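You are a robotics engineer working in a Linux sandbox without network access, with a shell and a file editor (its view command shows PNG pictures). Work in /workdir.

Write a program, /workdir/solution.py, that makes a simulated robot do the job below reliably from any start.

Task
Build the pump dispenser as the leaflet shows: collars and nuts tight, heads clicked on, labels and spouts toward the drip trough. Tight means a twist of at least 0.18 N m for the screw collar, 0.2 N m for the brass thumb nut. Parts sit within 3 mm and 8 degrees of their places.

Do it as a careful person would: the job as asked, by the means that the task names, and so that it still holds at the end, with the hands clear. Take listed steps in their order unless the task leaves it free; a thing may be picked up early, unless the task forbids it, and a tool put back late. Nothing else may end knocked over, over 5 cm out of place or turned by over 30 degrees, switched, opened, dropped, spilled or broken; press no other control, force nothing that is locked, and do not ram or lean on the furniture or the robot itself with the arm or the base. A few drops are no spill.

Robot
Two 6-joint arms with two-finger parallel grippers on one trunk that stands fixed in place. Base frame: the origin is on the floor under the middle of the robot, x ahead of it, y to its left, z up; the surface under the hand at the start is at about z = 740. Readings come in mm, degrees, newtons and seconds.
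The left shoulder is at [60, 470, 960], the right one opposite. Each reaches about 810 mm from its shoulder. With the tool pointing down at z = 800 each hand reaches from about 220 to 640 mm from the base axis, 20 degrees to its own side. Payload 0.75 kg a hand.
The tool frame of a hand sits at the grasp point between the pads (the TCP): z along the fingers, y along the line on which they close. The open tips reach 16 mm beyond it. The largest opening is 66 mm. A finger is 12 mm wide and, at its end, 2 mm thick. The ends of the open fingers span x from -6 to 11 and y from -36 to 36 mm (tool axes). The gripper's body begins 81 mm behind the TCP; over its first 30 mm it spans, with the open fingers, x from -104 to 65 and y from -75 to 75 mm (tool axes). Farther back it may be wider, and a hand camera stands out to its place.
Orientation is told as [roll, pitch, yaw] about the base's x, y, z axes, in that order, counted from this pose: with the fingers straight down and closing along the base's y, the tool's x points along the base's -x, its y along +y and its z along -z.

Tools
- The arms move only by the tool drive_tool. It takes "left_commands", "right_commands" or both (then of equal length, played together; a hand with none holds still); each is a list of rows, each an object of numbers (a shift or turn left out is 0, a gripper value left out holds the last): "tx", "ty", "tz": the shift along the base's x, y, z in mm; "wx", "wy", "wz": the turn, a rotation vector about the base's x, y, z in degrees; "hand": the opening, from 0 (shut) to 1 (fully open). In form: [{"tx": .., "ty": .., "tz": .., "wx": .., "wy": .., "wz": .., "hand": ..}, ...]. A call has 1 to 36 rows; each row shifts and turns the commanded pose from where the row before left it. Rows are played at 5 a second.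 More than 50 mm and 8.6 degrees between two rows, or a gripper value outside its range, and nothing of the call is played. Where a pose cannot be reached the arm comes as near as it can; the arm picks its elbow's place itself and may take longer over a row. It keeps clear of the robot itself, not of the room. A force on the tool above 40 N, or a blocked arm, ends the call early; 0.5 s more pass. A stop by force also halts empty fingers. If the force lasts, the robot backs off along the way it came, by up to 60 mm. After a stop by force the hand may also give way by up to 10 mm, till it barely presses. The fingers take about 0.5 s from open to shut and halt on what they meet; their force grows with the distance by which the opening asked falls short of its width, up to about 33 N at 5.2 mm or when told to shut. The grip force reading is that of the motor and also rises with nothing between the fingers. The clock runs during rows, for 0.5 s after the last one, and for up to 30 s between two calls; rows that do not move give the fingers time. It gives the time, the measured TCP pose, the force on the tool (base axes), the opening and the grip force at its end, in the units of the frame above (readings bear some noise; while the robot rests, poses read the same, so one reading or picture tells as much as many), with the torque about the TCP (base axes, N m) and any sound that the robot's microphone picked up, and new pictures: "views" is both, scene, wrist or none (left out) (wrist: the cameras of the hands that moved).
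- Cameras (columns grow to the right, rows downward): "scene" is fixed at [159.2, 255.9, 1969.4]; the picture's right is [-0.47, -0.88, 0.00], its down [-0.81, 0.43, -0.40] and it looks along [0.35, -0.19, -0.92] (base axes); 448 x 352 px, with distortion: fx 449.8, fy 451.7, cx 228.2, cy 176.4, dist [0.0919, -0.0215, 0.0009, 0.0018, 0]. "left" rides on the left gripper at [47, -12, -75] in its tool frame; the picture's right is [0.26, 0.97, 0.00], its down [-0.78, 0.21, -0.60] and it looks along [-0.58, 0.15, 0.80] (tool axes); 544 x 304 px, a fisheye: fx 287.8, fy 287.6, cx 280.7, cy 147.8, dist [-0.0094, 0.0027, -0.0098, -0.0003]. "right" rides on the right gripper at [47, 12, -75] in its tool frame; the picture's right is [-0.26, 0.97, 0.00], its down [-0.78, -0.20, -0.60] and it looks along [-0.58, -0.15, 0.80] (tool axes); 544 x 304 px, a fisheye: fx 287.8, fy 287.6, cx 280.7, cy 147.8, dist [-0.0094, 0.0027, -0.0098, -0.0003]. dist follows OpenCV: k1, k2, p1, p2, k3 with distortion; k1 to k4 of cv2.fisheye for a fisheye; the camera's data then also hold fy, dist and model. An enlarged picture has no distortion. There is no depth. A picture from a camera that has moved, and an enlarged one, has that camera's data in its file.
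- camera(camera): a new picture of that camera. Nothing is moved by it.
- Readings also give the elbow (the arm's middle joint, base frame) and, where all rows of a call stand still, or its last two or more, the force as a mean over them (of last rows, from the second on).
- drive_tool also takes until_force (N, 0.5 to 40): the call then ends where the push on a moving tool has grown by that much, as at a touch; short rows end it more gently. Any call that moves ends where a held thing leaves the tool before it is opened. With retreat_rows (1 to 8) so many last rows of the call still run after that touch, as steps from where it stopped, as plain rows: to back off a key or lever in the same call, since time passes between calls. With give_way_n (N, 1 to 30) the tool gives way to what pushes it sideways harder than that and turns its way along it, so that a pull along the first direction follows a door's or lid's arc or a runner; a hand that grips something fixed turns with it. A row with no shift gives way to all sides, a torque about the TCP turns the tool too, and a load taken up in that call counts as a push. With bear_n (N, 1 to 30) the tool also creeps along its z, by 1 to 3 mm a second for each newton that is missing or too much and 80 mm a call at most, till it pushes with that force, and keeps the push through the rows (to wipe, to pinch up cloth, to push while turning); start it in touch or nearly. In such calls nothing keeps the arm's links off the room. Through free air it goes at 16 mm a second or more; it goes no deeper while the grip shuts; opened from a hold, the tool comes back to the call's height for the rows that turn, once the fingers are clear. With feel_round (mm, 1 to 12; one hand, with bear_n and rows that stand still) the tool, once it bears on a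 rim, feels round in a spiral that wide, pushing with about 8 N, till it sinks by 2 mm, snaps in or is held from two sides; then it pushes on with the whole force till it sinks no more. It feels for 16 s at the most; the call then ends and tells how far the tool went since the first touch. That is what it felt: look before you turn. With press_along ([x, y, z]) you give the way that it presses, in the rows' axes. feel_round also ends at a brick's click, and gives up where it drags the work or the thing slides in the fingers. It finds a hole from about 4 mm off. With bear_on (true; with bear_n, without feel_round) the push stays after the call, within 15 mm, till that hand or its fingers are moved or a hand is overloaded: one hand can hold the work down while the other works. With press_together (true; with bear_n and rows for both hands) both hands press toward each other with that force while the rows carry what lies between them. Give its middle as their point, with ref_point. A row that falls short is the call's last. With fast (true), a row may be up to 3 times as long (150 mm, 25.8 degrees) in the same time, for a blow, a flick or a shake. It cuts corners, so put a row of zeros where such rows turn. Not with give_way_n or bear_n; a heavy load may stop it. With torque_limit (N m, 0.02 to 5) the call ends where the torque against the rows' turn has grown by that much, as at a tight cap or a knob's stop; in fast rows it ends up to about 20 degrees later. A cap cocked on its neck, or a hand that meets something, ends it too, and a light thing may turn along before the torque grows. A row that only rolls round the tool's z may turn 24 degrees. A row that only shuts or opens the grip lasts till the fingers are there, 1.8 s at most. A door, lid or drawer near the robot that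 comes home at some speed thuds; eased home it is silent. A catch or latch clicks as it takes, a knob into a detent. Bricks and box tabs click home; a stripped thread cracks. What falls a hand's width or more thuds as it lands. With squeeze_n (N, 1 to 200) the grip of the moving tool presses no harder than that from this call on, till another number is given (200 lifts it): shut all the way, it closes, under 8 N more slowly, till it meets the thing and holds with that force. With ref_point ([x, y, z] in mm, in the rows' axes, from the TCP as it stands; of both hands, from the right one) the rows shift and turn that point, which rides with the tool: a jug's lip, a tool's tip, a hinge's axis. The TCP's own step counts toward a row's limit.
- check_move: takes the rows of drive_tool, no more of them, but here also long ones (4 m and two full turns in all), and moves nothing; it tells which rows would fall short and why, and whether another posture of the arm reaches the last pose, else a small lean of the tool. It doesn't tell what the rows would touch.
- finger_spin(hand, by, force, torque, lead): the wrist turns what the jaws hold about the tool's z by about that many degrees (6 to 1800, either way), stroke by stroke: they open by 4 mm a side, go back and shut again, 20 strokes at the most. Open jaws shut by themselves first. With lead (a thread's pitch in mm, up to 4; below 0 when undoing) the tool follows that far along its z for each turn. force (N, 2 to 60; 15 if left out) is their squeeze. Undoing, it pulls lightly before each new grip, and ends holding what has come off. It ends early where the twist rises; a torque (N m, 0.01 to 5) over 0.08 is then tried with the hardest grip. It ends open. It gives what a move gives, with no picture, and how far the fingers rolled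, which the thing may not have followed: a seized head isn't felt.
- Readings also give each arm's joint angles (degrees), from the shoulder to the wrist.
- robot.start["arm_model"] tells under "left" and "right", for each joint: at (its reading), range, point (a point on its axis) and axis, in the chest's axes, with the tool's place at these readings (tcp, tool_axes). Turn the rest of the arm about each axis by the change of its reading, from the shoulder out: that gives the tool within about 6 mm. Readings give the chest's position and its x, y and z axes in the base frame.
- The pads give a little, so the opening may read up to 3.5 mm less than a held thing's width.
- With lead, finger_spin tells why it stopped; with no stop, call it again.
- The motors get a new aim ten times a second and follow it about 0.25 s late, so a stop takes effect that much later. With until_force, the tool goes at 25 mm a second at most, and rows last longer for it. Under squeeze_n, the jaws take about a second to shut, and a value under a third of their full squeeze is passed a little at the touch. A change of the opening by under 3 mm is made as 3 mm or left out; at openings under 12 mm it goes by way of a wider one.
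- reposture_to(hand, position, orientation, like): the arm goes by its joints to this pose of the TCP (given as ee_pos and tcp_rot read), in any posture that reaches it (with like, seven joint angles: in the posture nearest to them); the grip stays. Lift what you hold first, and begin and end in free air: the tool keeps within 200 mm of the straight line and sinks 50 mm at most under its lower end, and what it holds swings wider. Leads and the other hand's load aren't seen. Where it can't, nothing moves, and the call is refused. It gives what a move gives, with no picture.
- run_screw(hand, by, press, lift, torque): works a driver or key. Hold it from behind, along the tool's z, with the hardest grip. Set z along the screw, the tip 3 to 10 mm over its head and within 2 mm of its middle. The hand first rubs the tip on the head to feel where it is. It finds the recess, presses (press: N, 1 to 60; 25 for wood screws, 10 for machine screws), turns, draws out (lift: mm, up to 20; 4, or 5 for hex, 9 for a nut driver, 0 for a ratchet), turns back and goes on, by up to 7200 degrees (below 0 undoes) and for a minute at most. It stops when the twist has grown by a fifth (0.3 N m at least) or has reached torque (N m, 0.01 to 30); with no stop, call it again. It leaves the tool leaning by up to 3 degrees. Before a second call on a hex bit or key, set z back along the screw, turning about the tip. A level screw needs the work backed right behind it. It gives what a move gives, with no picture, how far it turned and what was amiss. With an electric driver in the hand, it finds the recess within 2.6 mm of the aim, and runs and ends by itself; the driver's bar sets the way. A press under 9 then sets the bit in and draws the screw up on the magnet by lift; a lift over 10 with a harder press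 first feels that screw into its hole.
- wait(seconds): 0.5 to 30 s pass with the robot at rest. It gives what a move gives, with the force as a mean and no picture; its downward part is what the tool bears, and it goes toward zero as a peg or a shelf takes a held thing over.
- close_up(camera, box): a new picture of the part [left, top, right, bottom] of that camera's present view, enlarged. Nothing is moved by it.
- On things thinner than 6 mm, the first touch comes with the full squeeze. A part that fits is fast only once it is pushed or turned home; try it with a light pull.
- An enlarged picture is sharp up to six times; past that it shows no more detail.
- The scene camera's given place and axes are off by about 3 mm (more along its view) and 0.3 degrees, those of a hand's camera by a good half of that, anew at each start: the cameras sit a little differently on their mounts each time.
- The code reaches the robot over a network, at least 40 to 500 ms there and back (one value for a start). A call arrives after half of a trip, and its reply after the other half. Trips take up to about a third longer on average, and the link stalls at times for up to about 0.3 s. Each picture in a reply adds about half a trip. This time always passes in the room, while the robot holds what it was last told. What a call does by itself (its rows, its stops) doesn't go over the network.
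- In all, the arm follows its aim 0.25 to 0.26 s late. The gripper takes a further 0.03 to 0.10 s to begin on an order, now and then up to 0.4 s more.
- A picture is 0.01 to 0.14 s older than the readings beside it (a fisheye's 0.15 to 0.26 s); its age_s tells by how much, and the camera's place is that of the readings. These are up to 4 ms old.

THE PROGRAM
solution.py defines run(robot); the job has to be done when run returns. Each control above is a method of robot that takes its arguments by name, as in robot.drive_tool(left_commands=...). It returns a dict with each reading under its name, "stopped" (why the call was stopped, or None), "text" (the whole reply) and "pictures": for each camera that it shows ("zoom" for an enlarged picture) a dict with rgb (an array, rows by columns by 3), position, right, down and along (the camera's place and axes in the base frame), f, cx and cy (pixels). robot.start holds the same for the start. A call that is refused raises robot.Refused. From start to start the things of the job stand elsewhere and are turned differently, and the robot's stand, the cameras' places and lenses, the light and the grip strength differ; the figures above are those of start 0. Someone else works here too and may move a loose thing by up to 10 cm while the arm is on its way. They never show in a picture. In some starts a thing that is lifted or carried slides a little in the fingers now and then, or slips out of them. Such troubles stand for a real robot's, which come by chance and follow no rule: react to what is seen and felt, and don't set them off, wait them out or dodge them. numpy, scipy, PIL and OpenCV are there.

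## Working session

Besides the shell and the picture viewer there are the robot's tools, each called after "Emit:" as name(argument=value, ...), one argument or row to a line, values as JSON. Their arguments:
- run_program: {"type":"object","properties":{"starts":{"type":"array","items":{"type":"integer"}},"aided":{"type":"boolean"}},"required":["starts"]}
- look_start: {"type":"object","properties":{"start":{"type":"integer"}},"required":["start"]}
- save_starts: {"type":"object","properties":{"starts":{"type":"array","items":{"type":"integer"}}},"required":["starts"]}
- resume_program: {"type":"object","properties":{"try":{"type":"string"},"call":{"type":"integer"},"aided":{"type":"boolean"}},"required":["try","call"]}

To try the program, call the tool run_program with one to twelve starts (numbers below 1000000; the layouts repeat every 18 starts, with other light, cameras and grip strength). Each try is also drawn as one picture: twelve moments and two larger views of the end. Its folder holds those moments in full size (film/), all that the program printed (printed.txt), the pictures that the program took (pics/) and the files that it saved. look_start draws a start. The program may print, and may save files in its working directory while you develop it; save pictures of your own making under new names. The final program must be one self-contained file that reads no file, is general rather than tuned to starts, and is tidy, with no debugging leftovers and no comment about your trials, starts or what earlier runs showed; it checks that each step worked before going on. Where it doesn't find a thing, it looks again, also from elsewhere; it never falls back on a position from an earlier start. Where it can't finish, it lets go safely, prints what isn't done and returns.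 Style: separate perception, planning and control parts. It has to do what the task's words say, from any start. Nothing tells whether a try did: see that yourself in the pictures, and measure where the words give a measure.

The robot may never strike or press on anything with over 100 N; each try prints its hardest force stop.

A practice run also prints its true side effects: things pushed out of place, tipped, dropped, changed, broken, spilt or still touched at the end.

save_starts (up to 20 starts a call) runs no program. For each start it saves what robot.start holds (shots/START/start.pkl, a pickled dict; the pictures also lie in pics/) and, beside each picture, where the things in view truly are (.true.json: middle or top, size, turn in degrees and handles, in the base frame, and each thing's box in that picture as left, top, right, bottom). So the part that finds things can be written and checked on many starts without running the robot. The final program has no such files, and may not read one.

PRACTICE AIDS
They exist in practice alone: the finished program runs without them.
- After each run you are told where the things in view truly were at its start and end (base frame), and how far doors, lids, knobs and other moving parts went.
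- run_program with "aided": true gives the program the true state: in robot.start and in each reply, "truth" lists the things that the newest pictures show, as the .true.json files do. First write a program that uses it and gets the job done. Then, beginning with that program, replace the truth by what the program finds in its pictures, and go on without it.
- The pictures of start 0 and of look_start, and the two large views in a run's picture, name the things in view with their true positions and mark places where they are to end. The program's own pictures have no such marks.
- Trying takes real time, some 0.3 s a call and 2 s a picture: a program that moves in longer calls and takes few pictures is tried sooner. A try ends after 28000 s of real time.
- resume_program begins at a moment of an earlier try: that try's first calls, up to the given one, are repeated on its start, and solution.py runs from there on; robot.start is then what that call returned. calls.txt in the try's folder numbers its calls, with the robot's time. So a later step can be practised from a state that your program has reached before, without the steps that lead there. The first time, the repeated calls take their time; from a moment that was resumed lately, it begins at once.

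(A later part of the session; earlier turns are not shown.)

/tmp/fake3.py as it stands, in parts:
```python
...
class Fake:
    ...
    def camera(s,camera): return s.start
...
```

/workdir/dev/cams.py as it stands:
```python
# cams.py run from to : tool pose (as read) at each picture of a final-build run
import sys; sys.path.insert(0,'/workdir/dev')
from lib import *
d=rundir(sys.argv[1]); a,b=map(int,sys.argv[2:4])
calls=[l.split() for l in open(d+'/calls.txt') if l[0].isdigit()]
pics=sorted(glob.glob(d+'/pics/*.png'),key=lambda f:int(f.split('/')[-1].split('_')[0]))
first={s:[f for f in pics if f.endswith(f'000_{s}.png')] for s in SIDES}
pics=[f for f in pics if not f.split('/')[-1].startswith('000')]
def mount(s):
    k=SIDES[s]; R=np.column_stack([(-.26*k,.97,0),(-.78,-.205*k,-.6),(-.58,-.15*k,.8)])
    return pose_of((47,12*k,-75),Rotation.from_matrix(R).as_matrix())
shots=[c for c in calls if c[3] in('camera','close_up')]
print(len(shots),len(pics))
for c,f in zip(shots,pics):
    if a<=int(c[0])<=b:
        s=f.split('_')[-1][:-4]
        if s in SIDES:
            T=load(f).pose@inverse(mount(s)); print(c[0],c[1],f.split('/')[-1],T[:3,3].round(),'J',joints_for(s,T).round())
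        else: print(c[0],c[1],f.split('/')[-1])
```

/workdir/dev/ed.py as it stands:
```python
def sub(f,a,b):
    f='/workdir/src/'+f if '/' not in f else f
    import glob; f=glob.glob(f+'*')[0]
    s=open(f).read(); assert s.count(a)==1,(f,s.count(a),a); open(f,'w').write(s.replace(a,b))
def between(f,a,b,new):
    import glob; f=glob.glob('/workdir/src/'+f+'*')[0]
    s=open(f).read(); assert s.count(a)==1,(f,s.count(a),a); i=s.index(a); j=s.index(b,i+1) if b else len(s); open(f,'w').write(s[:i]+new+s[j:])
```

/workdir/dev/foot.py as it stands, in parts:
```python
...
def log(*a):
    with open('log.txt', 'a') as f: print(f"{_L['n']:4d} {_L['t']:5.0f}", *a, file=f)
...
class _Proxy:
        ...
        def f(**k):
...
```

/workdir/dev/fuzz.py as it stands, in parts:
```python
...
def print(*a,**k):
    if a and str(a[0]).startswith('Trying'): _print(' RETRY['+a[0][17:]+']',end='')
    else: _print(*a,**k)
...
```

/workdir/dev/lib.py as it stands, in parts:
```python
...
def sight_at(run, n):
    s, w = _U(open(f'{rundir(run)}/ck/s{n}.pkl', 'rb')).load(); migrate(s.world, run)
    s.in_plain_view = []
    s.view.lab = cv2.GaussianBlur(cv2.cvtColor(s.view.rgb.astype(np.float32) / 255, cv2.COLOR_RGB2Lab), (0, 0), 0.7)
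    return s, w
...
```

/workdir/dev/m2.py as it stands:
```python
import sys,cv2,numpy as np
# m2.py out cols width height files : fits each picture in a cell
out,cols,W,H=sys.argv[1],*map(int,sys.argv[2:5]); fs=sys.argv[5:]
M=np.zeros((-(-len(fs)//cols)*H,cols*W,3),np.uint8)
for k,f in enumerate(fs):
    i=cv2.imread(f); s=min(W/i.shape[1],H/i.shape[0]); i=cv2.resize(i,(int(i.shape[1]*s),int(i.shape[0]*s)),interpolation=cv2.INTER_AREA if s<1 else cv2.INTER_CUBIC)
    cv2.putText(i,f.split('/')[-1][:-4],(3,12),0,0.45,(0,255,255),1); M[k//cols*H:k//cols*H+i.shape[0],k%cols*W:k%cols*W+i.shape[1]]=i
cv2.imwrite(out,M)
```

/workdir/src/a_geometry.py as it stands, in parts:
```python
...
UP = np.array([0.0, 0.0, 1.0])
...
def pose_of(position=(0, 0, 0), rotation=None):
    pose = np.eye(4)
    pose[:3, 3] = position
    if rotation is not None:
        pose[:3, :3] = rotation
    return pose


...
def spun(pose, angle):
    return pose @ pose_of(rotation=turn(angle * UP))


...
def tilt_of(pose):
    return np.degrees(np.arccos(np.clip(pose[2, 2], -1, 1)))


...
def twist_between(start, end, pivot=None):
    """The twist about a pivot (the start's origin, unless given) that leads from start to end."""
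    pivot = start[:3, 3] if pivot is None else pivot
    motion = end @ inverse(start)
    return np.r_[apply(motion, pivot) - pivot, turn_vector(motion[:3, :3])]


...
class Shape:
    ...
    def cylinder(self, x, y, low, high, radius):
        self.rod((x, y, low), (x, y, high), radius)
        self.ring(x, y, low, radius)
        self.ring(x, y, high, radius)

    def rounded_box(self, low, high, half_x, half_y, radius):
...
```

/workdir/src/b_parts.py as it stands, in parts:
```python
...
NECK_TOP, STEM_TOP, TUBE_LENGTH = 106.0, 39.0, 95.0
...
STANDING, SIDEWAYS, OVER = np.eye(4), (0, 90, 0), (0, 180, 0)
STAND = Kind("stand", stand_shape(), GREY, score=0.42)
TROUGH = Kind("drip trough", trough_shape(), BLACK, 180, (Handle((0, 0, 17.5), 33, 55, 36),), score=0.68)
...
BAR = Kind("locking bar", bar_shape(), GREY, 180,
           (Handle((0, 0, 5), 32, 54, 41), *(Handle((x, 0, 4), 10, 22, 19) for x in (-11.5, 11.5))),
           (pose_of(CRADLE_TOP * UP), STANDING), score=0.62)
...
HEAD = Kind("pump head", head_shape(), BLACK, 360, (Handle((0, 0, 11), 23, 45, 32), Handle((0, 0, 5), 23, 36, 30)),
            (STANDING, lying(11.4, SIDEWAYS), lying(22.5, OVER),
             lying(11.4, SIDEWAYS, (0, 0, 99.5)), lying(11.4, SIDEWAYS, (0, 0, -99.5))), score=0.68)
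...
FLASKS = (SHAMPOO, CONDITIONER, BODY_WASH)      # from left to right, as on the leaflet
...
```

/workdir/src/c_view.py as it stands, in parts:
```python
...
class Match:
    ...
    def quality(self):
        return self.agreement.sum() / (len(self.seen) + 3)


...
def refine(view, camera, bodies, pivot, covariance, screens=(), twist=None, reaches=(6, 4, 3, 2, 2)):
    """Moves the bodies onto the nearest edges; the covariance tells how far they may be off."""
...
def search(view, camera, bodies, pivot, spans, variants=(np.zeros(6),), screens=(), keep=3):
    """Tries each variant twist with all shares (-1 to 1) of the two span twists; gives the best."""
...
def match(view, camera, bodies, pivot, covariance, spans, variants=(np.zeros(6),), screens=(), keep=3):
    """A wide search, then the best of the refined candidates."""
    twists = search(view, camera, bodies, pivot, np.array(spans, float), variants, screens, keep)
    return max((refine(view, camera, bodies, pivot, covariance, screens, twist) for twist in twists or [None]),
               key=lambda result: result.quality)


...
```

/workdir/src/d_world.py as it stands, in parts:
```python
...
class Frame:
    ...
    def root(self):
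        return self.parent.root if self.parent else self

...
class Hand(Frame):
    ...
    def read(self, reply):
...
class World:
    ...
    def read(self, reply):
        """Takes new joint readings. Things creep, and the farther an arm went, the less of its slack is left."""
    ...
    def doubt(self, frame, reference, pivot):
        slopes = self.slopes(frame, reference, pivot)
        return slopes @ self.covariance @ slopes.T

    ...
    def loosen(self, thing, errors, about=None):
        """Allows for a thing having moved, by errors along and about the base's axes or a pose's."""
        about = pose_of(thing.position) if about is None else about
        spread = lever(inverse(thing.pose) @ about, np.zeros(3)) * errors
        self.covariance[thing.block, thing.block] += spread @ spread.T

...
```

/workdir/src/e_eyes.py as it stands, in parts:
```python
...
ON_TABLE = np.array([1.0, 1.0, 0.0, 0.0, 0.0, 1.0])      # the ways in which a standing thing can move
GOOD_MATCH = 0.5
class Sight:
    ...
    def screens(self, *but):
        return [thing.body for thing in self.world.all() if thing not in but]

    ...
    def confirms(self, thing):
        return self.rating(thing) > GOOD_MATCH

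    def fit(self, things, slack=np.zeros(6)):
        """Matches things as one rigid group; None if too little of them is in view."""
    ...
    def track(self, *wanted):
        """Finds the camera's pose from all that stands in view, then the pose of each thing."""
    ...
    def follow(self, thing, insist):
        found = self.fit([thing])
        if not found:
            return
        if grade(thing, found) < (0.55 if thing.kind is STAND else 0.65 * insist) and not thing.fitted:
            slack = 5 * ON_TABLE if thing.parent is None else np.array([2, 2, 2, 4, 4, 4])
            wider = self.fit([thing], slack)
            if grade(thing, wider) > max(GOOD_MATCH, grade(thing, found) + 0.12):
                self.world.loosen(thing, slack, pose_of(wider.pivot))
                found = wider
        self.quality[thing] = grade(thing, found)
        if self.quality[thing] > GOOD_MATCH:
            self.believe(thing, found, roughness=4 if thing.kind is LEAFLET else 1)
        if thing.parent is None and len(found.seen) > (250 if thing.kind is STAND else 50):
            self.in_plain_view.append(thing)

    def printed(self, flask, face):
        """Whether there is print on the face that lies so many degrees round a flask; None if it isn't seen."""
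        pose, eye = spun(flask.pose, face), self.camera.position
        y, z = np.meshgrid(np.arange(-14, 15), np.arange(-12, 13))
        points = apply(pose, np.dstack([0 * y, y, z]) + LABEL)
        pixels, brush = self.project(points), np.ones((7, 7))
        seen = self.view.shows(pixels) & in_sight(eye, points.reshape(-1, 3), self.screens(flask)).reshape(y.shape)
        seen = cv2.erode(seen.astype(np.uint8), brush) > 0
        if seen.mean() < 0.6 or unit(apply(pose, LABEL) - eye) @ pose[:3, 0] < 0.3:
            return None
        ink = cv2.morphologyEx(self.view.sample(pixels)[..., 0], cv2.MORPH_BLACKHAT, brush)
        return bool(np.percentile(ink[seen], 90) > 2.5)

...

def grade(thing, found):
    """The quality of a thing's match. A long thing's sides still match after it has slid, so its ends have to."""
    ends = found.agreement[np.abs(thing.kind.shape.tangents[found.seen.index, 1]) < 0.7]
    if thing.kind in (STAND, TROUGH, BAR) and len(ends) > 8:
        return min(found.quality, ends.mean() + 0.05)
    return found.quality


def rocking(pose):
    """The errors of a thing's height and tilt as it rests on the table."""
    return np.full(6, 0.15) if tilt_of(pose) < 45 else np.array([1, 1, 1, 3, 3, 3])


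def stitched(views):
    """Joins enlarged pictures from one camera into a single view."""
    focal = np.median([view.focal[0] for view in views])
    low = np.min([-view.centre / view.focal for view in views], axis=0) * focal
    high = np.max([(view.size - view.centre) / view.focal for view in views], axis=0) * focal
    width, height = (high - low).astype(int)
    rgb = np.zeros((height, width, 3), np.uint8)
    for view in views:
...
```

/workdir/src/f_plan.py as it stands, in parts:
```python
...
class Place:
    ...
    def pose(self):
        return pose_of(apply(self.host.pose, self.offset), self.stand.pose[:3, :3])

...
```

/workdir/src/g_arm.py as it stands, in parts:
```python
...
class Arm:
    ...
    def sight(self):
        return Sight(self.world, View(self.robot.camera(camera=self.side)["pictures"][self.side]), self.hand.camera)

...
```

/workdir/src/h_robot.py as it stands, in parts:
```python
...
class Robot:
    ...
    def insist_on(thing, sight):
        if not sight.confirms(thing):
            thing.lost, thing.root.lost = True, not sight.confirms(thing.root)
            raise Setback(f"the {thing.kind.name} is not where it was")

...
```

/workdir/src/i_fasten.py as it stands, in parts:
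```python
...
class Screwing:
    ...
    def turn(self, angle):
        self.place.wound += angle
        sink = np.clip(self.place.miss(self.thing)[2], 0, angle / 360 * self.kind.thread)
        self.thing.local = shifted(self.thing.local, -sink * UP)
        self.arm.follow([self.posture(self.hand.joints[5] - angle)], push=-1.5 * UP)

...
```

View /workdir/view/a.png

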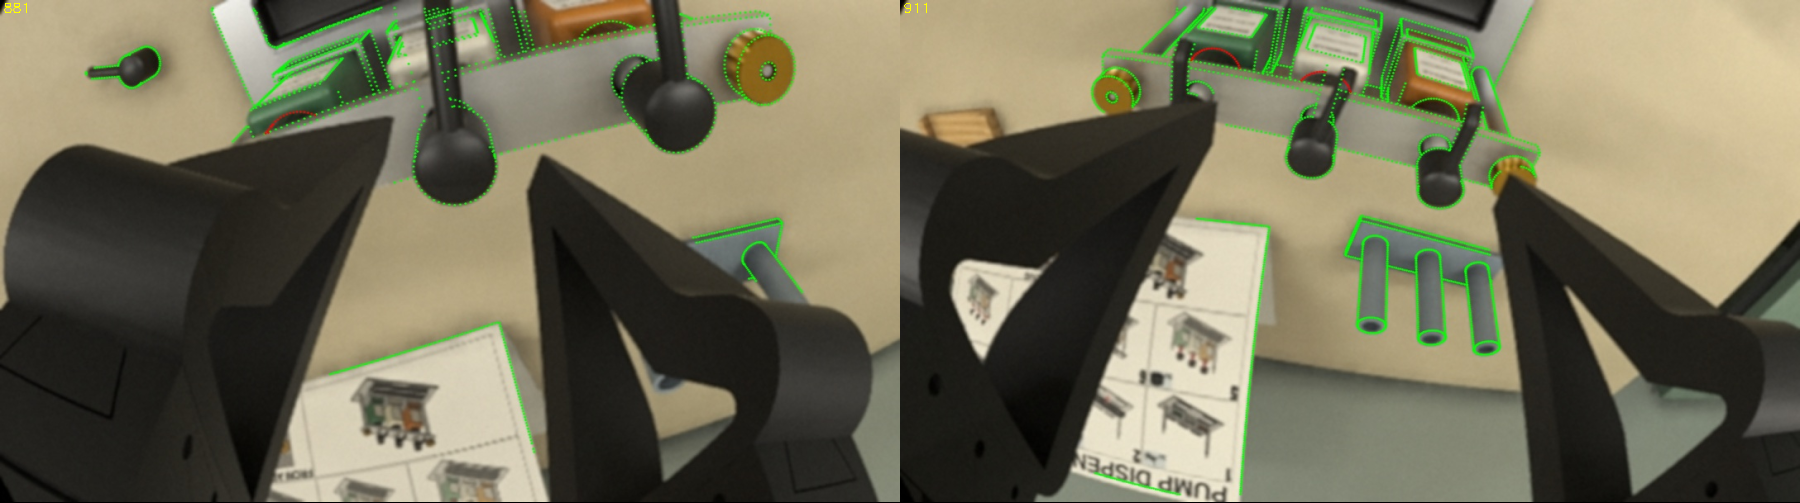

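```bash
cd /workdir; sed -n 25,47p dev/lib.py | cut -c1-260; sed -n 112,207p src/d_world.py; cat > dev/t110.py <<'E'
exec(open('/workdir/dev/lib.py').read())
for n in (881,911):
    s,w=sight_at('050_start110',n); h=w[0] if n==881 else w[1]
    print(np.sqrt(np.diag(s.world.doubt(h,s.camera,h.position))).round(1))
    s.track(*w)
    print(n,[(y,round(refine(s.view,s.camera.pose,[(h.kind.shape,spun(h.pose,y))],h.position,np.diag([1,1,1,.1,.1,.01]),s.screens(h),reaches=(3,2)).quality,2)) for y in range(-16,9,2)])
E
python dev/t110.py | sed 's/np.float64//g'
```

```text
_G = {k: v for k, v in globals().items() if isinstance(v, Kind) or isinstance(v, type) and v.__module__ == Kind.__module__}
class _U(pickle.Unpickler):
    def persistent_load(s, k): return None if k == 'robot' else _G[k]
def rundir(run): return sorted(glob.glob(f'/workdir/runs/{run}*'))[-1]
def migrate(world, run):
    if int(run[:3]) > 26: return
    st = [t for t in world.things if t.kind is STAND][0]; st.local = st.local @ pose_of((3, 0, 0))
    for t in world.things:
        if t.parent is st: t.local = pose_of((-3, 0, 0)) @ t.local
        if t.handle and not hasattr(t.handle, 'release'): t.handle = t.kind.handles[0]
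def sight_at(run, n):
    s, w = _U(open(f'{rundir(run)}/ck/s{n}.pkl', 'rb')).load(); migrate(s.world, run)
    s.in_plain_view = []
    s.view.lab = cv2.GaussianBlur(cv2.cvtColor(s.view.rgb.astype(np.float32) / 255, cv2.COLOR_RGB2Lab), (0, 0), 0.7)
    return s, w
def sight_numbers(run): return sorted(int(f.split('/s')[-1][:-4]) for f in glob.glob(rundir(run) + '/ck/s*.pkl'))
def replies(run):
    R = {}
    with open(rundir(run) + '/replies.pkl', 'rb') as f:
        while True:
            try: x = pickle.load(f); R[x[0]] = x[3]
            except EOFError: return R

    def correct(self, change):
        super().correct(change)
        self.calibration += change[self.joint_block]
        self.locate()


class World:
    """A Kalman filter over the things, the hands and the cameras."""

    def __init__(self, start):
        self.covariance, self.frames, self.things = np.zeros((0, 0)), [], []
        self.hands = {side: Hand(self, side, start) for side in SIDES}
        self.overview = View(start["pictures"]["scene"])
        self.scene = Frame(self, None, self.overview.pose, (3, 3, 6, 0.3, 0.3, 0.3))

    def allocate(self, errors):
        size = len(self.covariance)
        self.covariance = np.pad(self.covariance, (0, len(errors)))
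        self.covariance[size:, size:] = np.diag(np.square(errors))
        return slice(size, size + len(errors))

    def all(self, *kinds):
        return [thing for thing in self.things if thing.known and (thing.kind in kinds or not kinds)]

    def on_floor(self, spots, thing):
        """Spots on the table, raised onto the stand's plate or the rack's where a part would lie on these."""
        spots = spots.copy()
        for holder in self.all(STAND, RACK) if thing.handle else ():
            low, high = holder.kind.shape.boxes[0]
            local = apply(inverse(holder.pose), spots)[:, :2]
            spots[np.all((local > low[:2]) & (local < high[:2]), axis=1), 2] += high[2]
        return spots

    def read(self, reply):
        """Takes new joint readings. Things creep, and the farther an arm went, the less of its slack is left."""
        for thing in self.things:
            self.covariance[thing.block, thing.block] += np.diag(np.square(CREEP))
        for hand in self.hands.values():
            before = hand.joints
            hand.read(reply)
            travel = np.linalg.norm((hand.joints - before) * (1, 1, 1, 1, 1, 0.1))
            kept = np.exp(-travel / 60 - min(travel, 1) / 50)
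            hand.local = blend(np.eye(4), hand.local, kept)
            self.covariance[hand.block] *= kept
            self.covariance[:, hand.block] *= kept
            self.covariance[hand.block, hand.block] += np.diag((1 - kept ** 2) * hand.SLACK ** 2)

    def slopes(self, frame, reference, pivot):
        """How the twist of a frame against a reference depends on the filter's errors."""
        slopes = np.zeros((6, len(self.covariance)))
        for member, sign in ((frame, 1), (reference, -1)):
            if member:
                member.add_slopes(slopes, pivot, sign)
        return slopes

    def doubt(self, frame, reference, pivot):
        slopes = self.slopes(frame, reference, pivot)
        return slopes @ self.covariance @ slopes.T

    def measure(self, frame, reference, pivot, information, pull):
        """Takes in a twist of a frame against a reference; pull is information times twist."""
        slopes = self.slopes(frame, reference, pivot)
        shared = self.covariance @ slopes.T
        gain = shared @ np.linalg.inv(np.eye(6) + information @ slopes @ shared)
        covariance = self.covariance - gain @ information @ shared.T
        self.covariance = (covariance + covariance.T) / 2
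        change = gain @ pull
        for member in self.frames:
            member.correct(change)

    def loosen(self, thing, errors, about=None):
        """Allows for a thing having moved, by errors along and about the base's axes or a pose's."""
        about = pose_of(thing.position) if about is None else about
        spread = lever(inverse(thing.pose) @ about, np.zeros(3)) * errors
        self.covariance[thing.block, thing.block] += spread @ spread.T

    def put(self, thing, parent, local, errors):
        """Forgets what was known of a thing's pose and sets it anew."""
        thing.parent, thing.local, thing.lost = parent, local, False
        self.covariance[thing.block] = self.covariance[:, thing.block] = 0
        self.loosen(thing, errors)

    def hand_over(self, thing, parent, spin=0.0):
        """Lets a thing ride on a new parent from where it is now, with its model spun about its axis."""
        pose, carry = spun(thing.pose, spin), np.eye(len(self.covariance))
        carry[thing.block] = lever(pose, thing.position).T @ self.slopes(thing, parent, thing.position)
        self.covariance = carry @ self.covariance @ carry.T
        thing.parent, thing.local = parent, inverse(parent.pose) @ pose if parent else pose

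    def constrain(self, thing, reference, pose, errors):
        """Takes in that a thing has a pose, within errors along and about the base's axes."""
        information = np.diag(1 / np.square(errors))
        self.measure(thing, reference, thing.position, information, information @ twist_between(thing.pose, pose))


[1.8 1.8 5.6 1.8 1.8 2.4]
881 [(-16, (0.63)), (-14, (0.63)), (-12, (0.6)), (-10, (0.8)), (-8, (0.62)), (-6, (0.58)), (-4, (0.59)), (-2, (0.59)), (0, (0.59)), (2, (0.6)), (4, (0.58)), (6, (0.56)), (8, (0.56))]
[2.  2.  2.1 1.1 1.5 6.1]
911 [(-16, (0.67)), (-14, (0.63)), (-12, (0.62)), (-10, (0.71)), (-8, (0.86)), (-6, (0.67)), (-4, (0.63)), (-2, (0.63)), (0, (0.64)), (2, (0.62)), (4, (0.61)), (6, (0.6)), (8, (0.62))]
```

```bash
cd /workdir; grep -n "def head_shape" -A14 src/b_parts.py; grep -n "def edges" -A16 src/a_geometry.py; cat > dev/tsp.py <<'E'
exec(open('/workdir/dev/lib.py').read())
import re
def spout(f): 
    a=f.agreement[HEAD.shape.points[f.seen.index,0]<-14]; return a
for run in sys.argv[1:]:
  for r in sorted(glob.glob('/workdir/runs/'+run+'*')):
    L=open(r+'/log.txt').read().split('\n'); on=False; out=[]
    for l in L:
        if 'FINISH head' in l or 'STEP 18' in l: on=True
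        if 'PICK' in l: on=False
        if on and re.search(r'look \S+\s+head ',l):
            n=int(l.split()[0]); s,w=sight_at(os.path.basename(r),n); s.track(*w)
            for h in w:
                if h.kind is not HEAD or h not in s.quality: continue
                sc=s.screens(h); t0=time.time()
                F={y:refine(s.view,s.camera.pose,[(h.kind.shape,spun(h.pose,y))],h.position,np.diag([.1,.1,.1,.01,.01,1]),sc,reaches=(3,)) for y in range(-90,91,2)}
                a=spout(F[0]); y=max((y for y in F if abs(y)>3),key=lambda y:spout(F[y]).sum()/(len(spout(F[y]))+10)); b=spout(F[y])
                out.append(f'{n}:{a.sum()/(len(a)+10):.2f}/{len(a)}|{y}:{b.sum()/(len(b)+10):.2f}')
    print(os.path.basename(r),*out,flush=True)
E
export OMP_NUM_THREADS=1; python dev/tsp.py 050 > /tmp/a.txt 2>&1 & python dev/tsp.py 041 > /tmp/b.txt 2>&1; wait; cat /tmp/a.txt /tmp/b.txt | sed 's/0\././g'
```

```text
89:def head_shape():
90-    shape = Shape(dark=True)
91-    shape.cylinder(0, 0, 0, 21.2, 11.4)
92-    shape.rod((-10.4, 0, 18.1), (-39.7, 0, 18.1), 3.8)
93-    shape.rod((-39.7, 0, 18.1), (-46.2, 0, 10.8), 3.8)
94-    return shape
95-
96-
97-def rack_shape():
98-    shape = Shape()
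99-    shape.box(0, 0, 0, 7, 28, 85)
100-    for y in SLEEVE_YS:
101-        shape.cylinder(0, y, 7, SLEEVE_TOP, 13)
102-    return shape
103-
239:    def edges(self, eye):
240-        """Edge points as seen from the eye, and the direction across each edge."""
241-        sight = eye - self.points
242-        sight -= self.tangents * np.sum(sight * self.tangents, axis=1, keepdims=True)
243-        across = unit(np.cross(self.tangents, sight))
244-        radii = self.radii[:, None]
245-        lean = np.minimum(np.abs(radii) / (np.linalg.norm(sight, axis=1, keepdims=True) + 1e-6), 1)
246-        points = self.points + radii * np.sqrt(1 - lean ** 2) * across
247-        return points + np.abs(radii) * lean * unit(sight), across
248-
249-    def depth(self, eye, rays, shrink=0.15):
250-        """How far each ray from the eye runs until it meets the shape (inf if it misses)."""
251-        nearest = np.full(len(rays), np.inf)
252-        slopes = 1 / np.where(np.abs(rays) < 1e-9, 1e-9, rays).T
253-        for low, high in self.boxes:
254-            a = (np.add(low, shrink) - eye)[:, None] * slopes
255-            b = (np.subtract(high, shrink) - eye)[:, None] * slopes
050_start110 846:.59/16|14:.17 881:.08/27|-10:.65 908:.59/16|-66:.21 911:.65/26|4:.35 911:.08/24|-8:.66 911:.61/24|4:.44
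050_start111 881:.54/14|-90:.15 904:.61/16|6:.16 931:.71/28|-78:.23 934:.66/26|4:.38 934:.61/24|-8:.16 934:.62/25|4:.37
050_start112 942:.66/29|-90:.26 1122:.61/18|-6:.15 1148:.60/16|58:.17 1151:.66/25|4:.32 1151:.64/22|-6:.37 1151:.62/25|4:.38
050_start113 900:.59/16|-70:.16 925:.60/15|-20:.17 953:.66/23|90:.23 956:.67/25|4:.49 956:.60/22|8:.22 956:.65/24|4:.48
050_start120
050_start121 893:.64/19|-86:.23 924:.58/14|86:.15 949:.57/16|74:.17 952:.66/25|4:.34 952:.60/22|-8:.25 952:.64/25|4:.38
050_start122 943:.53/12|-88:.18 972:.53/12|14:.12 997:.53/12|-20:.15 1000:.68/25|4:.34 1000:.59/22|-8:.33 1000:.61/24|4:.43
050_start125 837:.63/18|-86:.18 858:.62/18|16:.17 886:.72/28|4:.30 889:.54/24|52:.20 892:.59/16|78:.17 894:.59/18|10:.13 896:.57/18|-26:.14 901:.55/16|20:.15 904:.69/25|4:.43 904:.65/24|-8:.24 904:.66/25|4:.44
050_start151 1034:.59/17|8:.20 1037:.62/24|-68:.24 1040:.46/10|8:.15 1042:.53/14|-68:.13 1044:.54/16|-66:.13 1046:.52/15|-66:.15 1051:.53/14|18:.17 1074:.60/15|-10:.20 1112:.61/16|-68:.20 1115:.67/27|4:.47 1115:.65/24|-8:.24 1115:.65/22|78:.33
050_start155 980:.60/18|-6:.16 1013:.65/29|-84:.19 1048:.64/28|38:.18 1051:.70/26|4:.41 1051:.64/22|-8:.32 1051:.66/25|4:.52
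050_start159 865:.56/14|-82:.14 886:.58/14|6:.14 907:.61/17|-76:.21 910:.66/25|-4:.24 910:.67/24|8:.26 910:.63/24|4:.43
050_start160 901:.66/22|-84:.14 929:.63/20|76:.11 957:.64/20|68:.13 960:.64/25|-4:.24 960:.64/22|8:.24 960:.64/25|4:.48
041_start68 901:.51/12|-88:.16 926:.58/14|20:.16 954:.63/27|-8:.16 957:.68/25|4:.23 957:.63/22|-8:.29 957:.67/23|4:.42
041_start70 872:.60/18|26:.14 895:.55/17|-68:.16 919:.72/27|-8:.16 922:.67/26|4:.43 922:.63/22|-8:.27 922:.62/25|4:.38
041_start71 867:.64/21|16:.20 900:.64/19|-10:.16 927:.65/19|-78:.22 930:.70/27|4:.46 930:.64/24|-8:.29 930:.68/25|-4:.36
041_start73 872:.59/16|-6:.17 906:.66/28|-90:.18 931:.53/14|62:.18 934:.69/25|4:.47 934:.63/22|-8:.35 934:.66/25|4:.42
041_start75 880:.56/14|-88:.16 909:.54/12|8:.14 930:.73/29|-74:.26 933:.66/26|4:.36 933:.62/24|8:.18 933:.60/23|4:.37
041_start77 914:.61/18|10:.18 934:.60/16|14:.12 959:.59/18|66:.18 962:.63/25|-54:.23 962:.65/22|78:.30 962:.67/25|4:.49
041_start78 993:.54/14|-84:.15 1048:.60/16|14:.18 1075:.55/15|6:.16 1078:.66/26|4:.41 1078:.65/22|-8:.29 1078:.62/25|4:.46
041_start81 886:.56/16|-18:.17 910:.65/20|8:.17 934:.55/17|6:.16 937:.63/25|-4:.31 937:.66/22|8:.32 937:.70/25|4:.51
041_start83 913:.63/19|-86:.21 934:.58/15|-10:.17 964:.53/17|-6:.20 967:.68/25|4:.40 967:.62/24|-8:.21 967:.64/25|4:.46
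041_start84 940:.58/16|12:.13 966:.61/16|14:.16 991:.57/15|4:.25 994:.68/25|-4:.39 994:.64/22|8:.37 994:.63/23|4:.47
041_start85 943:.61/18|-84:.16 966:.59/16|-38:.13 1007:.60/17|-74:.21 1010:.63/25|4:.20 1010:.63/22|-8:.22 1010:.61/24|4:.41
041_start86 1350:.63/19|-88:.20 1371:.62/18|-6:.17 1487:.55/13|66:.17 1490:.67/25|4:.27 1490:.58/22|-8:.30 1490:.61/22|4:.37
```

```bash
cd /workdir; grep -v "move\|opening\|miss" runs/050_start120/log.txt | cut -c1-150 | awk '/STEP 3/{n++} n>=1' | head -30
```

```text
 161   298 STEP 3 ck
 161   298 PICK left shamp [497. 558. 763.] cost 10.5 tilt 92
 163   305   look 0.1s  shamp 0.71 d3.4/0.6 | 
 165   308   look 0.0s  shamp 0.77 d0.5/0.7 | 
 167   310   look 0.0s  shamp 0.84 d0.7/0.6 | 
 169   312   look 0.0s  shamp 0.85 d0.3/0.2 | 
 173   320   look 0.1s  shamp 0.84 d0.3/0.6 | 
 177   326   look 0.5s  shamp 0.74 d2.8/1.2 | con79
 177   326 SETDOWN [382.5 459.8] 
 177   326 PICK left shamp [383. 460. 764.] cost 2.1 tilt 53
 180   333   look 0.2s  shamp 0.34 d2.5/1.2 | con79
 180   333 SETBACK the shampoo flask is not where it was
 180   333 RECOVER ck ['shamp']
 183   339   look 0.1s  | sta72 tro88 rac78 bod70 con74 lea83 tub79 tub78
 183   339   find shamp False [382. 459. 765.] 146 90
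 199   344   look 0.1s  | sta77 tro73 rac71 bod81 con73 bar95 lea79 tub72 tub71 tub71 col70 col90 col87 hea90 hea93 hea92
 199   344   find shamp False [382. 459. 765.] 146 90
 201   355   look 0.5s  | sta73 tro90 rac83 bod90 lea95
 201   355   find shamp 0.83 [383. 458. 762.] 18 90
 201   355 PICK left shamp [383. 458. 762.] cost 2.1 tilt 52
 205   370   look 0.4s  shamp 0.35 d1.1/1.5 | con57
 205   370 SETBACK the shampoo flask is not where it was
 205   370 RECOVER ck ['shamp']
 208   376   look 0.1s  | sta74 tro93 rac75 bod68 con73 lea81 tub74 tub78
 208   376   find shamp False [381. 457. 762.] -56 89
 224   380   look 0.2s  | sta77 tro77 rac70 bod81 con72 bar95 lea79 tub71 tub72 tub70 col70 col90 col87 hea89 hea93 hea93
 224   380   find shamp False [381. 457. 762.] -56 89
 226   393   look 0.3s  | sta73 tro88 rac80 lea96
 226   393   find shamp 0.80 [382. 456. 762.] 13 90
 226   393 PICK left shamp [382. 456. 762.] cost 2.1 tilt 52
```

```bash
cd /workdir; rm -f view/a.png; P=runs/050_start120/ov; python dev/m2.py view/a.png 3 620 400 $P/177.jpg $P/180.jpg $P/183.jpg $P/201.jpg $P/205.jpg $P/048.jpg; grep -a "look.*shamp 0\|find shamp 0" runs/050_start120/log.txt | awk '$1>177' | awk '{printf "%s %s %s %s %s %s; ", $1,$4,$5,$6,$7,$9}'
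```

```text
180 0.2s shamp 0.34 d2.5/1.2 con79; 201 shamp 0.83 [383. 458. 18; 205 0.4s shamp 0.35 d1.1/1.5 con57; 226 shamp 0.80 [382. 456. 13; 230 0.5s shamp 0.37 d1.6/1.6 con63; 251 shamp 0.83 [382. 458. 21; 255 0.4s shamp 0.34 d1.8/1.8 con77; 276 shamp 0.81 [382. 457. 29; 280 0.4s shamp 0.34 d0.8/1.2 con61; 301 shamp 0.82 [382. 458. 33; 305 0.5s shamp 0.36 d1.0/1.3 con62; 326 shamp 0.81 [382. 458. 22; 330 0.4s shamp 0.34 d0.3/1.5 con64; 351 shamp 0.85 [382. 458. 35; 355 0.5s shamp 0.36 d0.8/1.4 con66; 376 shamp 0.85 [382. 458. 58; 380 0.5s shamp 0.31 d1.1/1.5 con64; 401 shamp 0.84 [382. 458. 38; 405 0.5s shamp 0.36 d0.8/1.1 con63; 426 shamp 0.83 [382. 458. 20; 430 0.5s shamp 0.37 d1.0/1.1 con64; 451 shamp 0.84 [382. 458. 25; 455 0.4s shamp 0.36 d1.1/1.1 con63; 476 shamp 0.85 [382. 458. 24; 480 0.5s shamp 0.35 d1.2/1.2 con64; 501 shamp 0.82 [382. 458. 17; 505 0.5s shamp 0.34 d1.0/1.7 con70; 526 shamp 0.85 [382. 459. 21; 530 0.5s shamp 0.38 d1.4/1.3 con68; 551 shamp 0.83 [382. 458. 25; 555 0.4s shamp 0.39 d1.4/1.1 con61; 576 shamp 0.85 [382. 458. 23; 580 0.4s shamp 0.36 d1.2/1.2 con72; 601 shamp 0.84 [382. 459. 19; 605 0.4s shamp 0.35 d1.3/1.5 con66; 626 shamp 0.83 [382. 459. 26; 630 0.5s shamp 0.37 d1.1/1.6 con68; 651 shamp 0.88 [382. 459. 35; 655 0.5s shamp 0.34 d1.8/1.6 con61; 
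```

View /workdir/view/a.png

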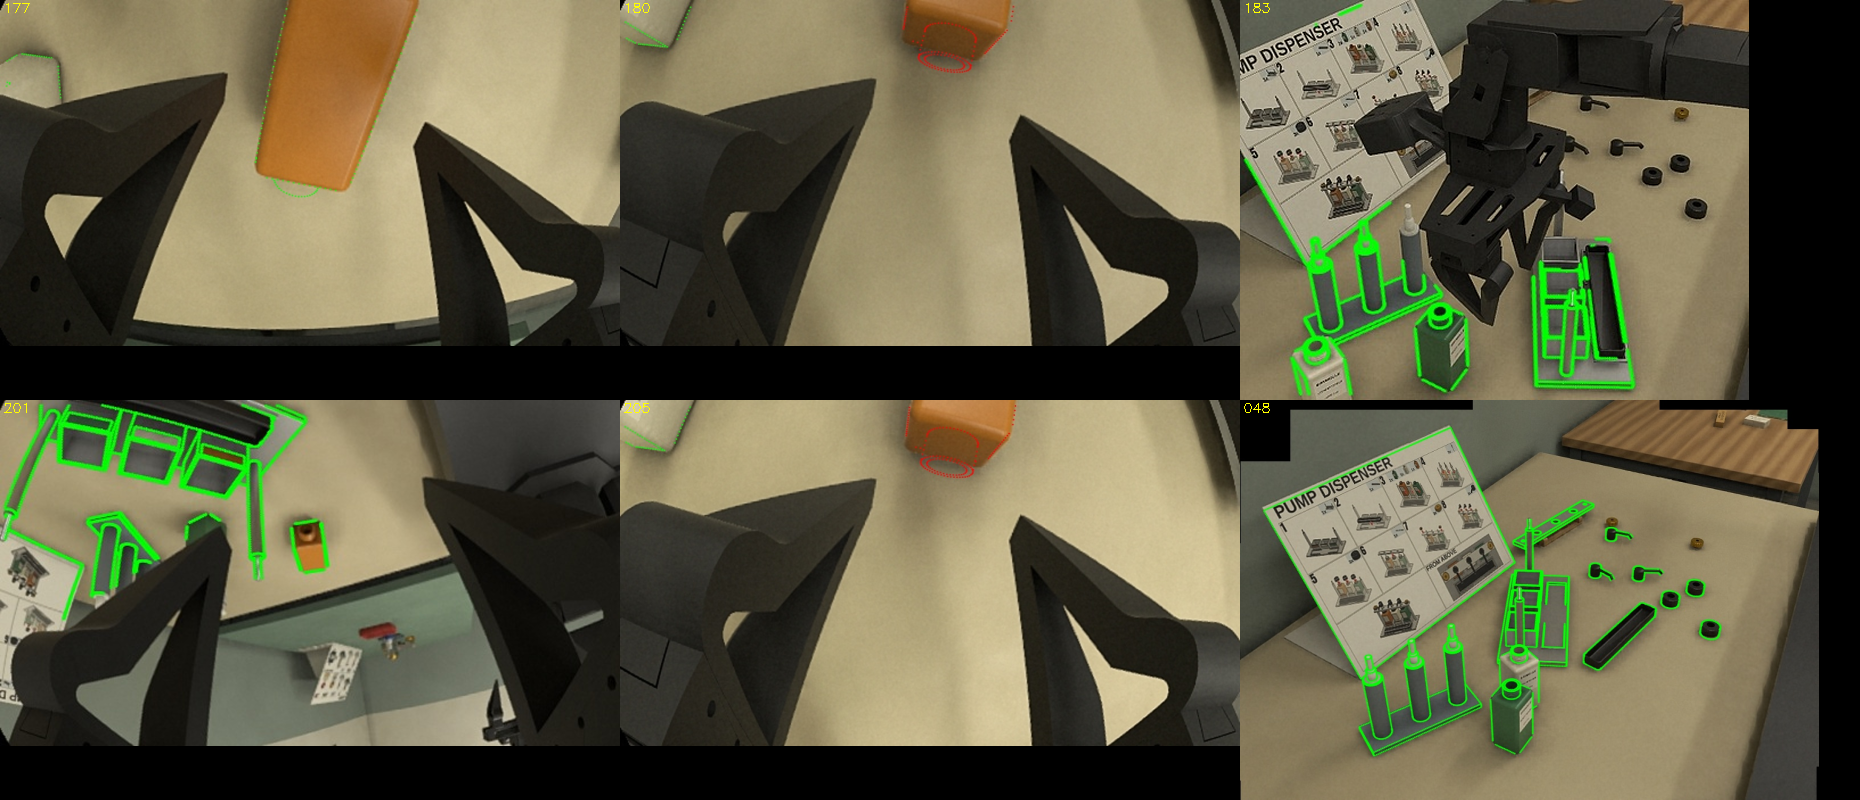

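```bash
cd /workdir; grep -n "def flask_shape" -A12 src/b_parts.py; sed -n 1,22p src/b_parts.py; python dev/cams.py 050_start120 200 205; python dev/cams.py 050_start120 49 50; grep -n "ends\b" src/e_eyes.py
```

```text
45:def flask_shape():
46-    shape = Shape()
47-    shape.rounded_box(0, 92, 22, 22, 5)
48-    shape.cylinder(0, 0, 92, NECK_TOP, 11.8)
49-    shape.ring(0, 0, NECK_TOP, 9)
50-    shape.loop([(-22.1, y, z) for y, z in ((-16.7, 42), (16.7, 42), (16.7, 82.5), (-16.7, 82.5))])
51-    return shape
52-
53-
54-def tube_shape():
55-    """The frame lies under the flange."""
56-    shape = Shape()
57-    for low, high, radius in ((0, 2, 12), (2, 16.5, 6.4), (19, STEM_TOP, 3.9)):
# ======================================================================================
# The parts. Each frame lies under the part's middle, with -x toward label, spout or trough.
# ======================================================================================

PLATE_TOP, RAIL_TOP, POCKET_TOP, POST_TOP, STUD_TOP = 10.0, 15.0, 44.0, 122.0, 144.0
ROW_X, SEAT_X = 20.0, -34.0         # the row of pockets and posts; the trough's seat
POCKET_YS, POST_YS = (66.0, 0.0, -66.0), (112.0, -112.0)
NECK_TOP, STEM_TOP, TUBE_LENGTH = 106.0, 39.0, 95.0
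LABEL = np.array([-22.3, 0.0, 68.0])        # the middle of the print on a flask
SLEEVE_YS, SLEEVE_TOP = (60.0, 0.0, -60.0), 109.0
CRADLE_TOP, BAR_THICKNESS = 18.0, 8.0
BAR_WEB = 7.3       # beside its middle hole: pads that close further than this have rolled the bar square to them


def stand_shape():
    shape = Shape()
    shape.box(-0.4, 0, 2, PLATE_TOP, 56.5, 127.5)
    for y in POCKET_YS:
        shape.box(ROW_X, y, PLATE_TOP, POCKET_TOP, 25.8, 25.8, solid=False)
        shape.frame(ROW_X, y, POCKET_TOP, 23.1, 23.1)
        for wall in (-24.5, 24.5):
            shape.fill(ROW_X + wall, y, PLATE_TOP, POCKET_TOP, 1.3, 25.8)
414 414
201 355.8 236_right.png [229. 170. 957.] J [76. 46. 45. -2. 58. -1.]
205 370.5 241_left.png [438. 592. 812.] J [-28.  42.  83.  20.  87.  30.]
414 414
50 77.1 061_right.png [224. 171. 955.] J [76. 47. 43. -2. 60. -2.]
227:    """The quality of a thing's match. A long thing's sides still match after it has slid, so its ends have to."""
228:    ends = found.agreement[np.abs(thing.kind.shape.tangents[found.seen.index, 1]) < 0.7]
229:    if thing.kind in (STAND, TROUGH, BAR) and len(ends) > 8:
230:        return min(found.quality, ends.mean() + 0.05)
```

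```bash
cd /workdir/dev && python - <<'E'
from ed import *
sub('e','''        if grade(thing, found) < (0.55 if thing.kind is STAND else 0.65 * insist) and not thing.fitted:
            slack = 5 * ON_TABLE if thing.parent is None else np.array([2, 2, 2, 4, 4, 4])
            wider = self.fit([thing], slack)
            if grade(thing, wider) > max(GOOD_MATCH, grade(thing, found) + 0.12):
                self.world.loosen(thing, slack, pose_of(wider.pivot))
                found = wider
        self.quality''','''        if grade(thing, found) < (0.55 if thing.kind is STAND else 0.65 * insist) and not thing.fitted:
            found = self.refit(thing, found)
        if insist and grade(thing, found) < GOOD_MATCH and look_alikes(thing):
            found = self.refit(thing, found, self.best_look_alike(thing, found.motion @ thing.pose))
        self.quality''')
sub('e','''    def printed(self, flask, face):
''','''    def refit(self, thing, found, swap=np.eye(4)):
        """Searches more widely for a thing, with its model moved by a swap; keeps to that if it is clearly better."""
        slack = 5 * ON_TABLE if thing.parent is None else np.array([2, 2, 2, 4, 4, 4])
        local, thing.local = thing.local, thing.local @ swap
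        wider = self.fit([thing], slack)
        if wider and grade(thing, wider) > max(GOOD_MATCH, grade(thing, found) + 0.12):
            self.world.loosen(thing, slack, pose_of(wider.pivot))
            return wider
        thing.local = local
        return found

    def best_look_alike(self, thing, pose):
        screens = self.screens(thing)

        def matched_points(swap):
            return refine(self.view, self.camera.pose, [(thing.kind.shape, pose @ swap)], pose[:3, 3], np.eye(6),
                          screens, reaches=(3,)).agreement.sum()

        return max(look_alikes(thing), key=matched_points)

    def printed(self, flask, face):
''')
s=open('/workdir/src/e_eyes.py').read()
a=s.index('def grade('); b=s.index('def rocking(')
s=s[:a]+'''def grade(thing, found):
    """The quality of a thing's match. Only its ends show that a long thing has slid, only its spout a head's turn."""
    shape, index, telling = thing.kind.shape, found.seen.index, []
    if thing.kind in (STAND, TROUGH, BAR):
        telling = found.agreement[np.abs(shape.tangents[index, 1]) < 0.7]
    elif thing.kind is HEAD and tilt_of(thing.pose) < 45:
        telling = found.agreement[shape.points[index, 0] < SPOUT_X]
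    return min(found.quality, np.mean(telling) + 0.05) if len(telling) > 8 else found.quality


def look_alikes(thing):
    """The moves in a thing's own frame that hardly change its outline: a head's turns, a lying flask's end for end."""
    if thing.kind is HEAD and tilt_of(thing.pose) < 45:
        return [pose_of(0 * UP, turn(angle * UP)) for angle in range(3, 360, 3)]
    if thing.kind in FLASKS and tilt_of(thing.pose) > 45:
        return [pose_of(BODY_TOP * UP, turn(OVER))]
    return []


'''+s[b:]
open('/workdir/src/e_eyes.py','w').write(s)
sub('b','NECK_TOP, STEM_TOP, TUBE_LENGTH = 106.0, 39.0, 95.0\n','BODY_TOP, NECK_TOP, STEM_TOP, TUBE_LENGTH = 92.0, 106.0, 39.0, 95.0\nSPOUT_X = -14.0                     # where a head\'s spout stands clear of its body\n')
sub('b','shape.rounded_box(0, 92, 22, 22, 5)','shape.rounded_box(0, BODY_TOP, 22, 22, 5)')
sub('b','shape.cylinder(0, 0, 92, NECK_TOP, 11.8)','shape.cylinder(0, 0, BODY_TOP, NECK_TOP, 11.8)')
sub('h','''        if not sight.confirms(thing):
            thing.lost, thing.root.lost = True, not sight.confirms(thing.root)
''','''        """Gives up on a thing that a hand does not see, and marks the posture so that it next looks from another."""
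        if not sight.confirms(thing):
            hand = sight.camera.parent
            hand.failures.append(hand.true_joints)
            thing.lost, thing.root.lost = True, not sight.confirms(thing.root)
''')
E
cd ..; cat > dev/t110.py <<'E'
exec(open('/workdir/dev/lib.py').read())
for run,n in (('050_start110',881),('050_start110',911),('050_start120',177),('050_start120',180),('050_start120',205),('050_start120',380)):
    s,w=sight_at(run,n); P=[t.pose for t in w]; t0=time.time()
    s.track(*w)
    print(n,round(time.time()-t0,1),[(t.kind.name[:6],round(float(s.quality.get(t,-1)),2),twist_between(p,t.pose).round().tolist()) for t,p in zip(w,P)])
# heads with a deliberately wrong turn
for run,n in (('050_start111',881),('050_start111',934),('050_start122',943),('050_start151',1040),('050_start110',884),('050_start110',890),('050_start110',896)):
  out=[]
  for e in (4,6,-9,14,-30,70,180):
    s,w=sight_at(run,n); h=w[0]; p=h.pose; h.local=h.local@pose_of(0*UP,turn(e*UP)); s.track(*w)
    out.append(f'{e}:{twist_between(p,h.pose)[5]:.0f}/{s.quality.get(h,-1):.2f}')
  print(n,*out)
E
OMP_NUM_THREADS=1 python dev/t110.py
```

```text
881 1.7 [('pump h', 0.88, [1.0, 0.0, -7.0, -1.0, -4.0, -11.0]), ('stand', 0.72, [-0.0, 0.0, -0.0, -0.0, 0.0, 0.0])]
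911 1.5 [('pump h', 0.87, [-0.0, 0.0, -0.0, 0.0, -0.0, 0.0]), ('pump h', 0.91, [1.0, 0.0, -1.0, -0.0, -3.0, -9.0]), ('pump h', 0.79, [1.0, 1.0, 1.0, -0.0, 0.0, 1.0])]
177 0.6 [('shampo', 0.74, [-0.0, -0.0, -1.0, 1.0, -0.0, -0.0])]
180 0.3 [('shampo', 0.85, [36.0, 85.0, -1.0, -165.0, 69.0, -4.0])]
205 0.5 [('shampo', 0.85, [35.0, 86.0, 1.0, -165.0, 70.0, 1.0])]
380 0.5 [('shampo', 0.88, [36.0, 85.0, 1.0, -165.0, 70.0, 1.0])]
881 4:0/0.89 6:0/0.89 -9:-0/0.89 14:-0/0.89 -30:-0/0.89 70:-0/0.90 180:-0/0.90
934 4:0/0.83 6:0/0.83 -9:-0/0.83 14:0/0.82 -30:-0/0.90 70:-1/0.90 180:-0/0.90
943 4:1/0.86 6:1/0.86 -9:1/0.86 14:1/0.86 -30:1/0.86 70:1/0.86 180:1/0.86
1040 4:0/0.86 6:0/0.86 -9:0/0.86 14:0/0.85 -30:0/0.86 70:-0/0.85 180:0/0.86
884 4:0/0.88 6:0/0.88 -9:-0/0.88 14:0/0.88 -30:-0/0.88 70:-0/0.88 180:-0/0.88
890 4:0/0.84 6:0/0.84 -9:-0/0.84 14:0/0.84 -30:0/0.84 70:0/0.84 180:0/0.84
896 4:4/0.70 6:1/0.90 -9:-9/0.85 14:2/0.86 -30:-30/0.82 70:70/0.65 180:180/0.20
```

```bash
cd /workdir; cat > dev/treg.py <<'E'
exec(open('/workdir/dev/lib.py').read())
import re
for r in sorted(glob.glob('/workdir/runs/'+sys.argv[1]+'*')):
    run=os.path.basename(r); out=[]; c=0
    for l in open(r+'/log.txt'):
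        m=re.search(r'look \S+\s+head (\S+)',l)
        if not m: continue
        n=int(l.split()[0]); s,w=sight_at(run,n); h=w[0]; p=h.pose; s.track(*w); q=s.quality.get(h,-1); c+=1
        d=twist_between(p,h.pose)[5]
        if (q<=.55 and float(m[1])>.55) or abs(d)>5 or any(t.lost and t.kind is HEAD for t in s.quality): out.append(f'{n}:{m[1]}->{q:.2f} turn{d:.0f}')
    print(run,c,*out,flush=True)
E
export OMP_NUM_THREADS=1; timeout 560 python dev/treg.py 050 > /tmp/a.txt 2>&1 & timeout 560 python dev/treg.py 041 > /tmp/b.txt 2>&1; wait; cat /tmp/a.txt /tmp/b.txt
```

```text
050_start110 49 881:0.59->0.88 turn-11
050_start111 45
050_start112 103
050_start113 41 839:0.72->0.72 turn6
050_start120 0
050_start121 47
050_start122 45
050_start125 43 886:0.78->0.78 turn6
050_start151 55 102:0.77->0.72 turn11 1034:0.84->0.84 turn6
050_start155 64
050_start159 38
050_start160 42
041_start68 40
041_start70 41 862:0.89->0.89 turn7
041_start71 48
041_start73 45
041_start75 41
041_start77 39 885:0.85->0.79 turn8
041_start78 77 961:0.86->0.86 turn8 1063:0.91->0.91 turn-8
041_start81 42
041_start83 51 945:0.89->0.89 turn-6
041_start84 44
041_start85 53
041_start86 78
```

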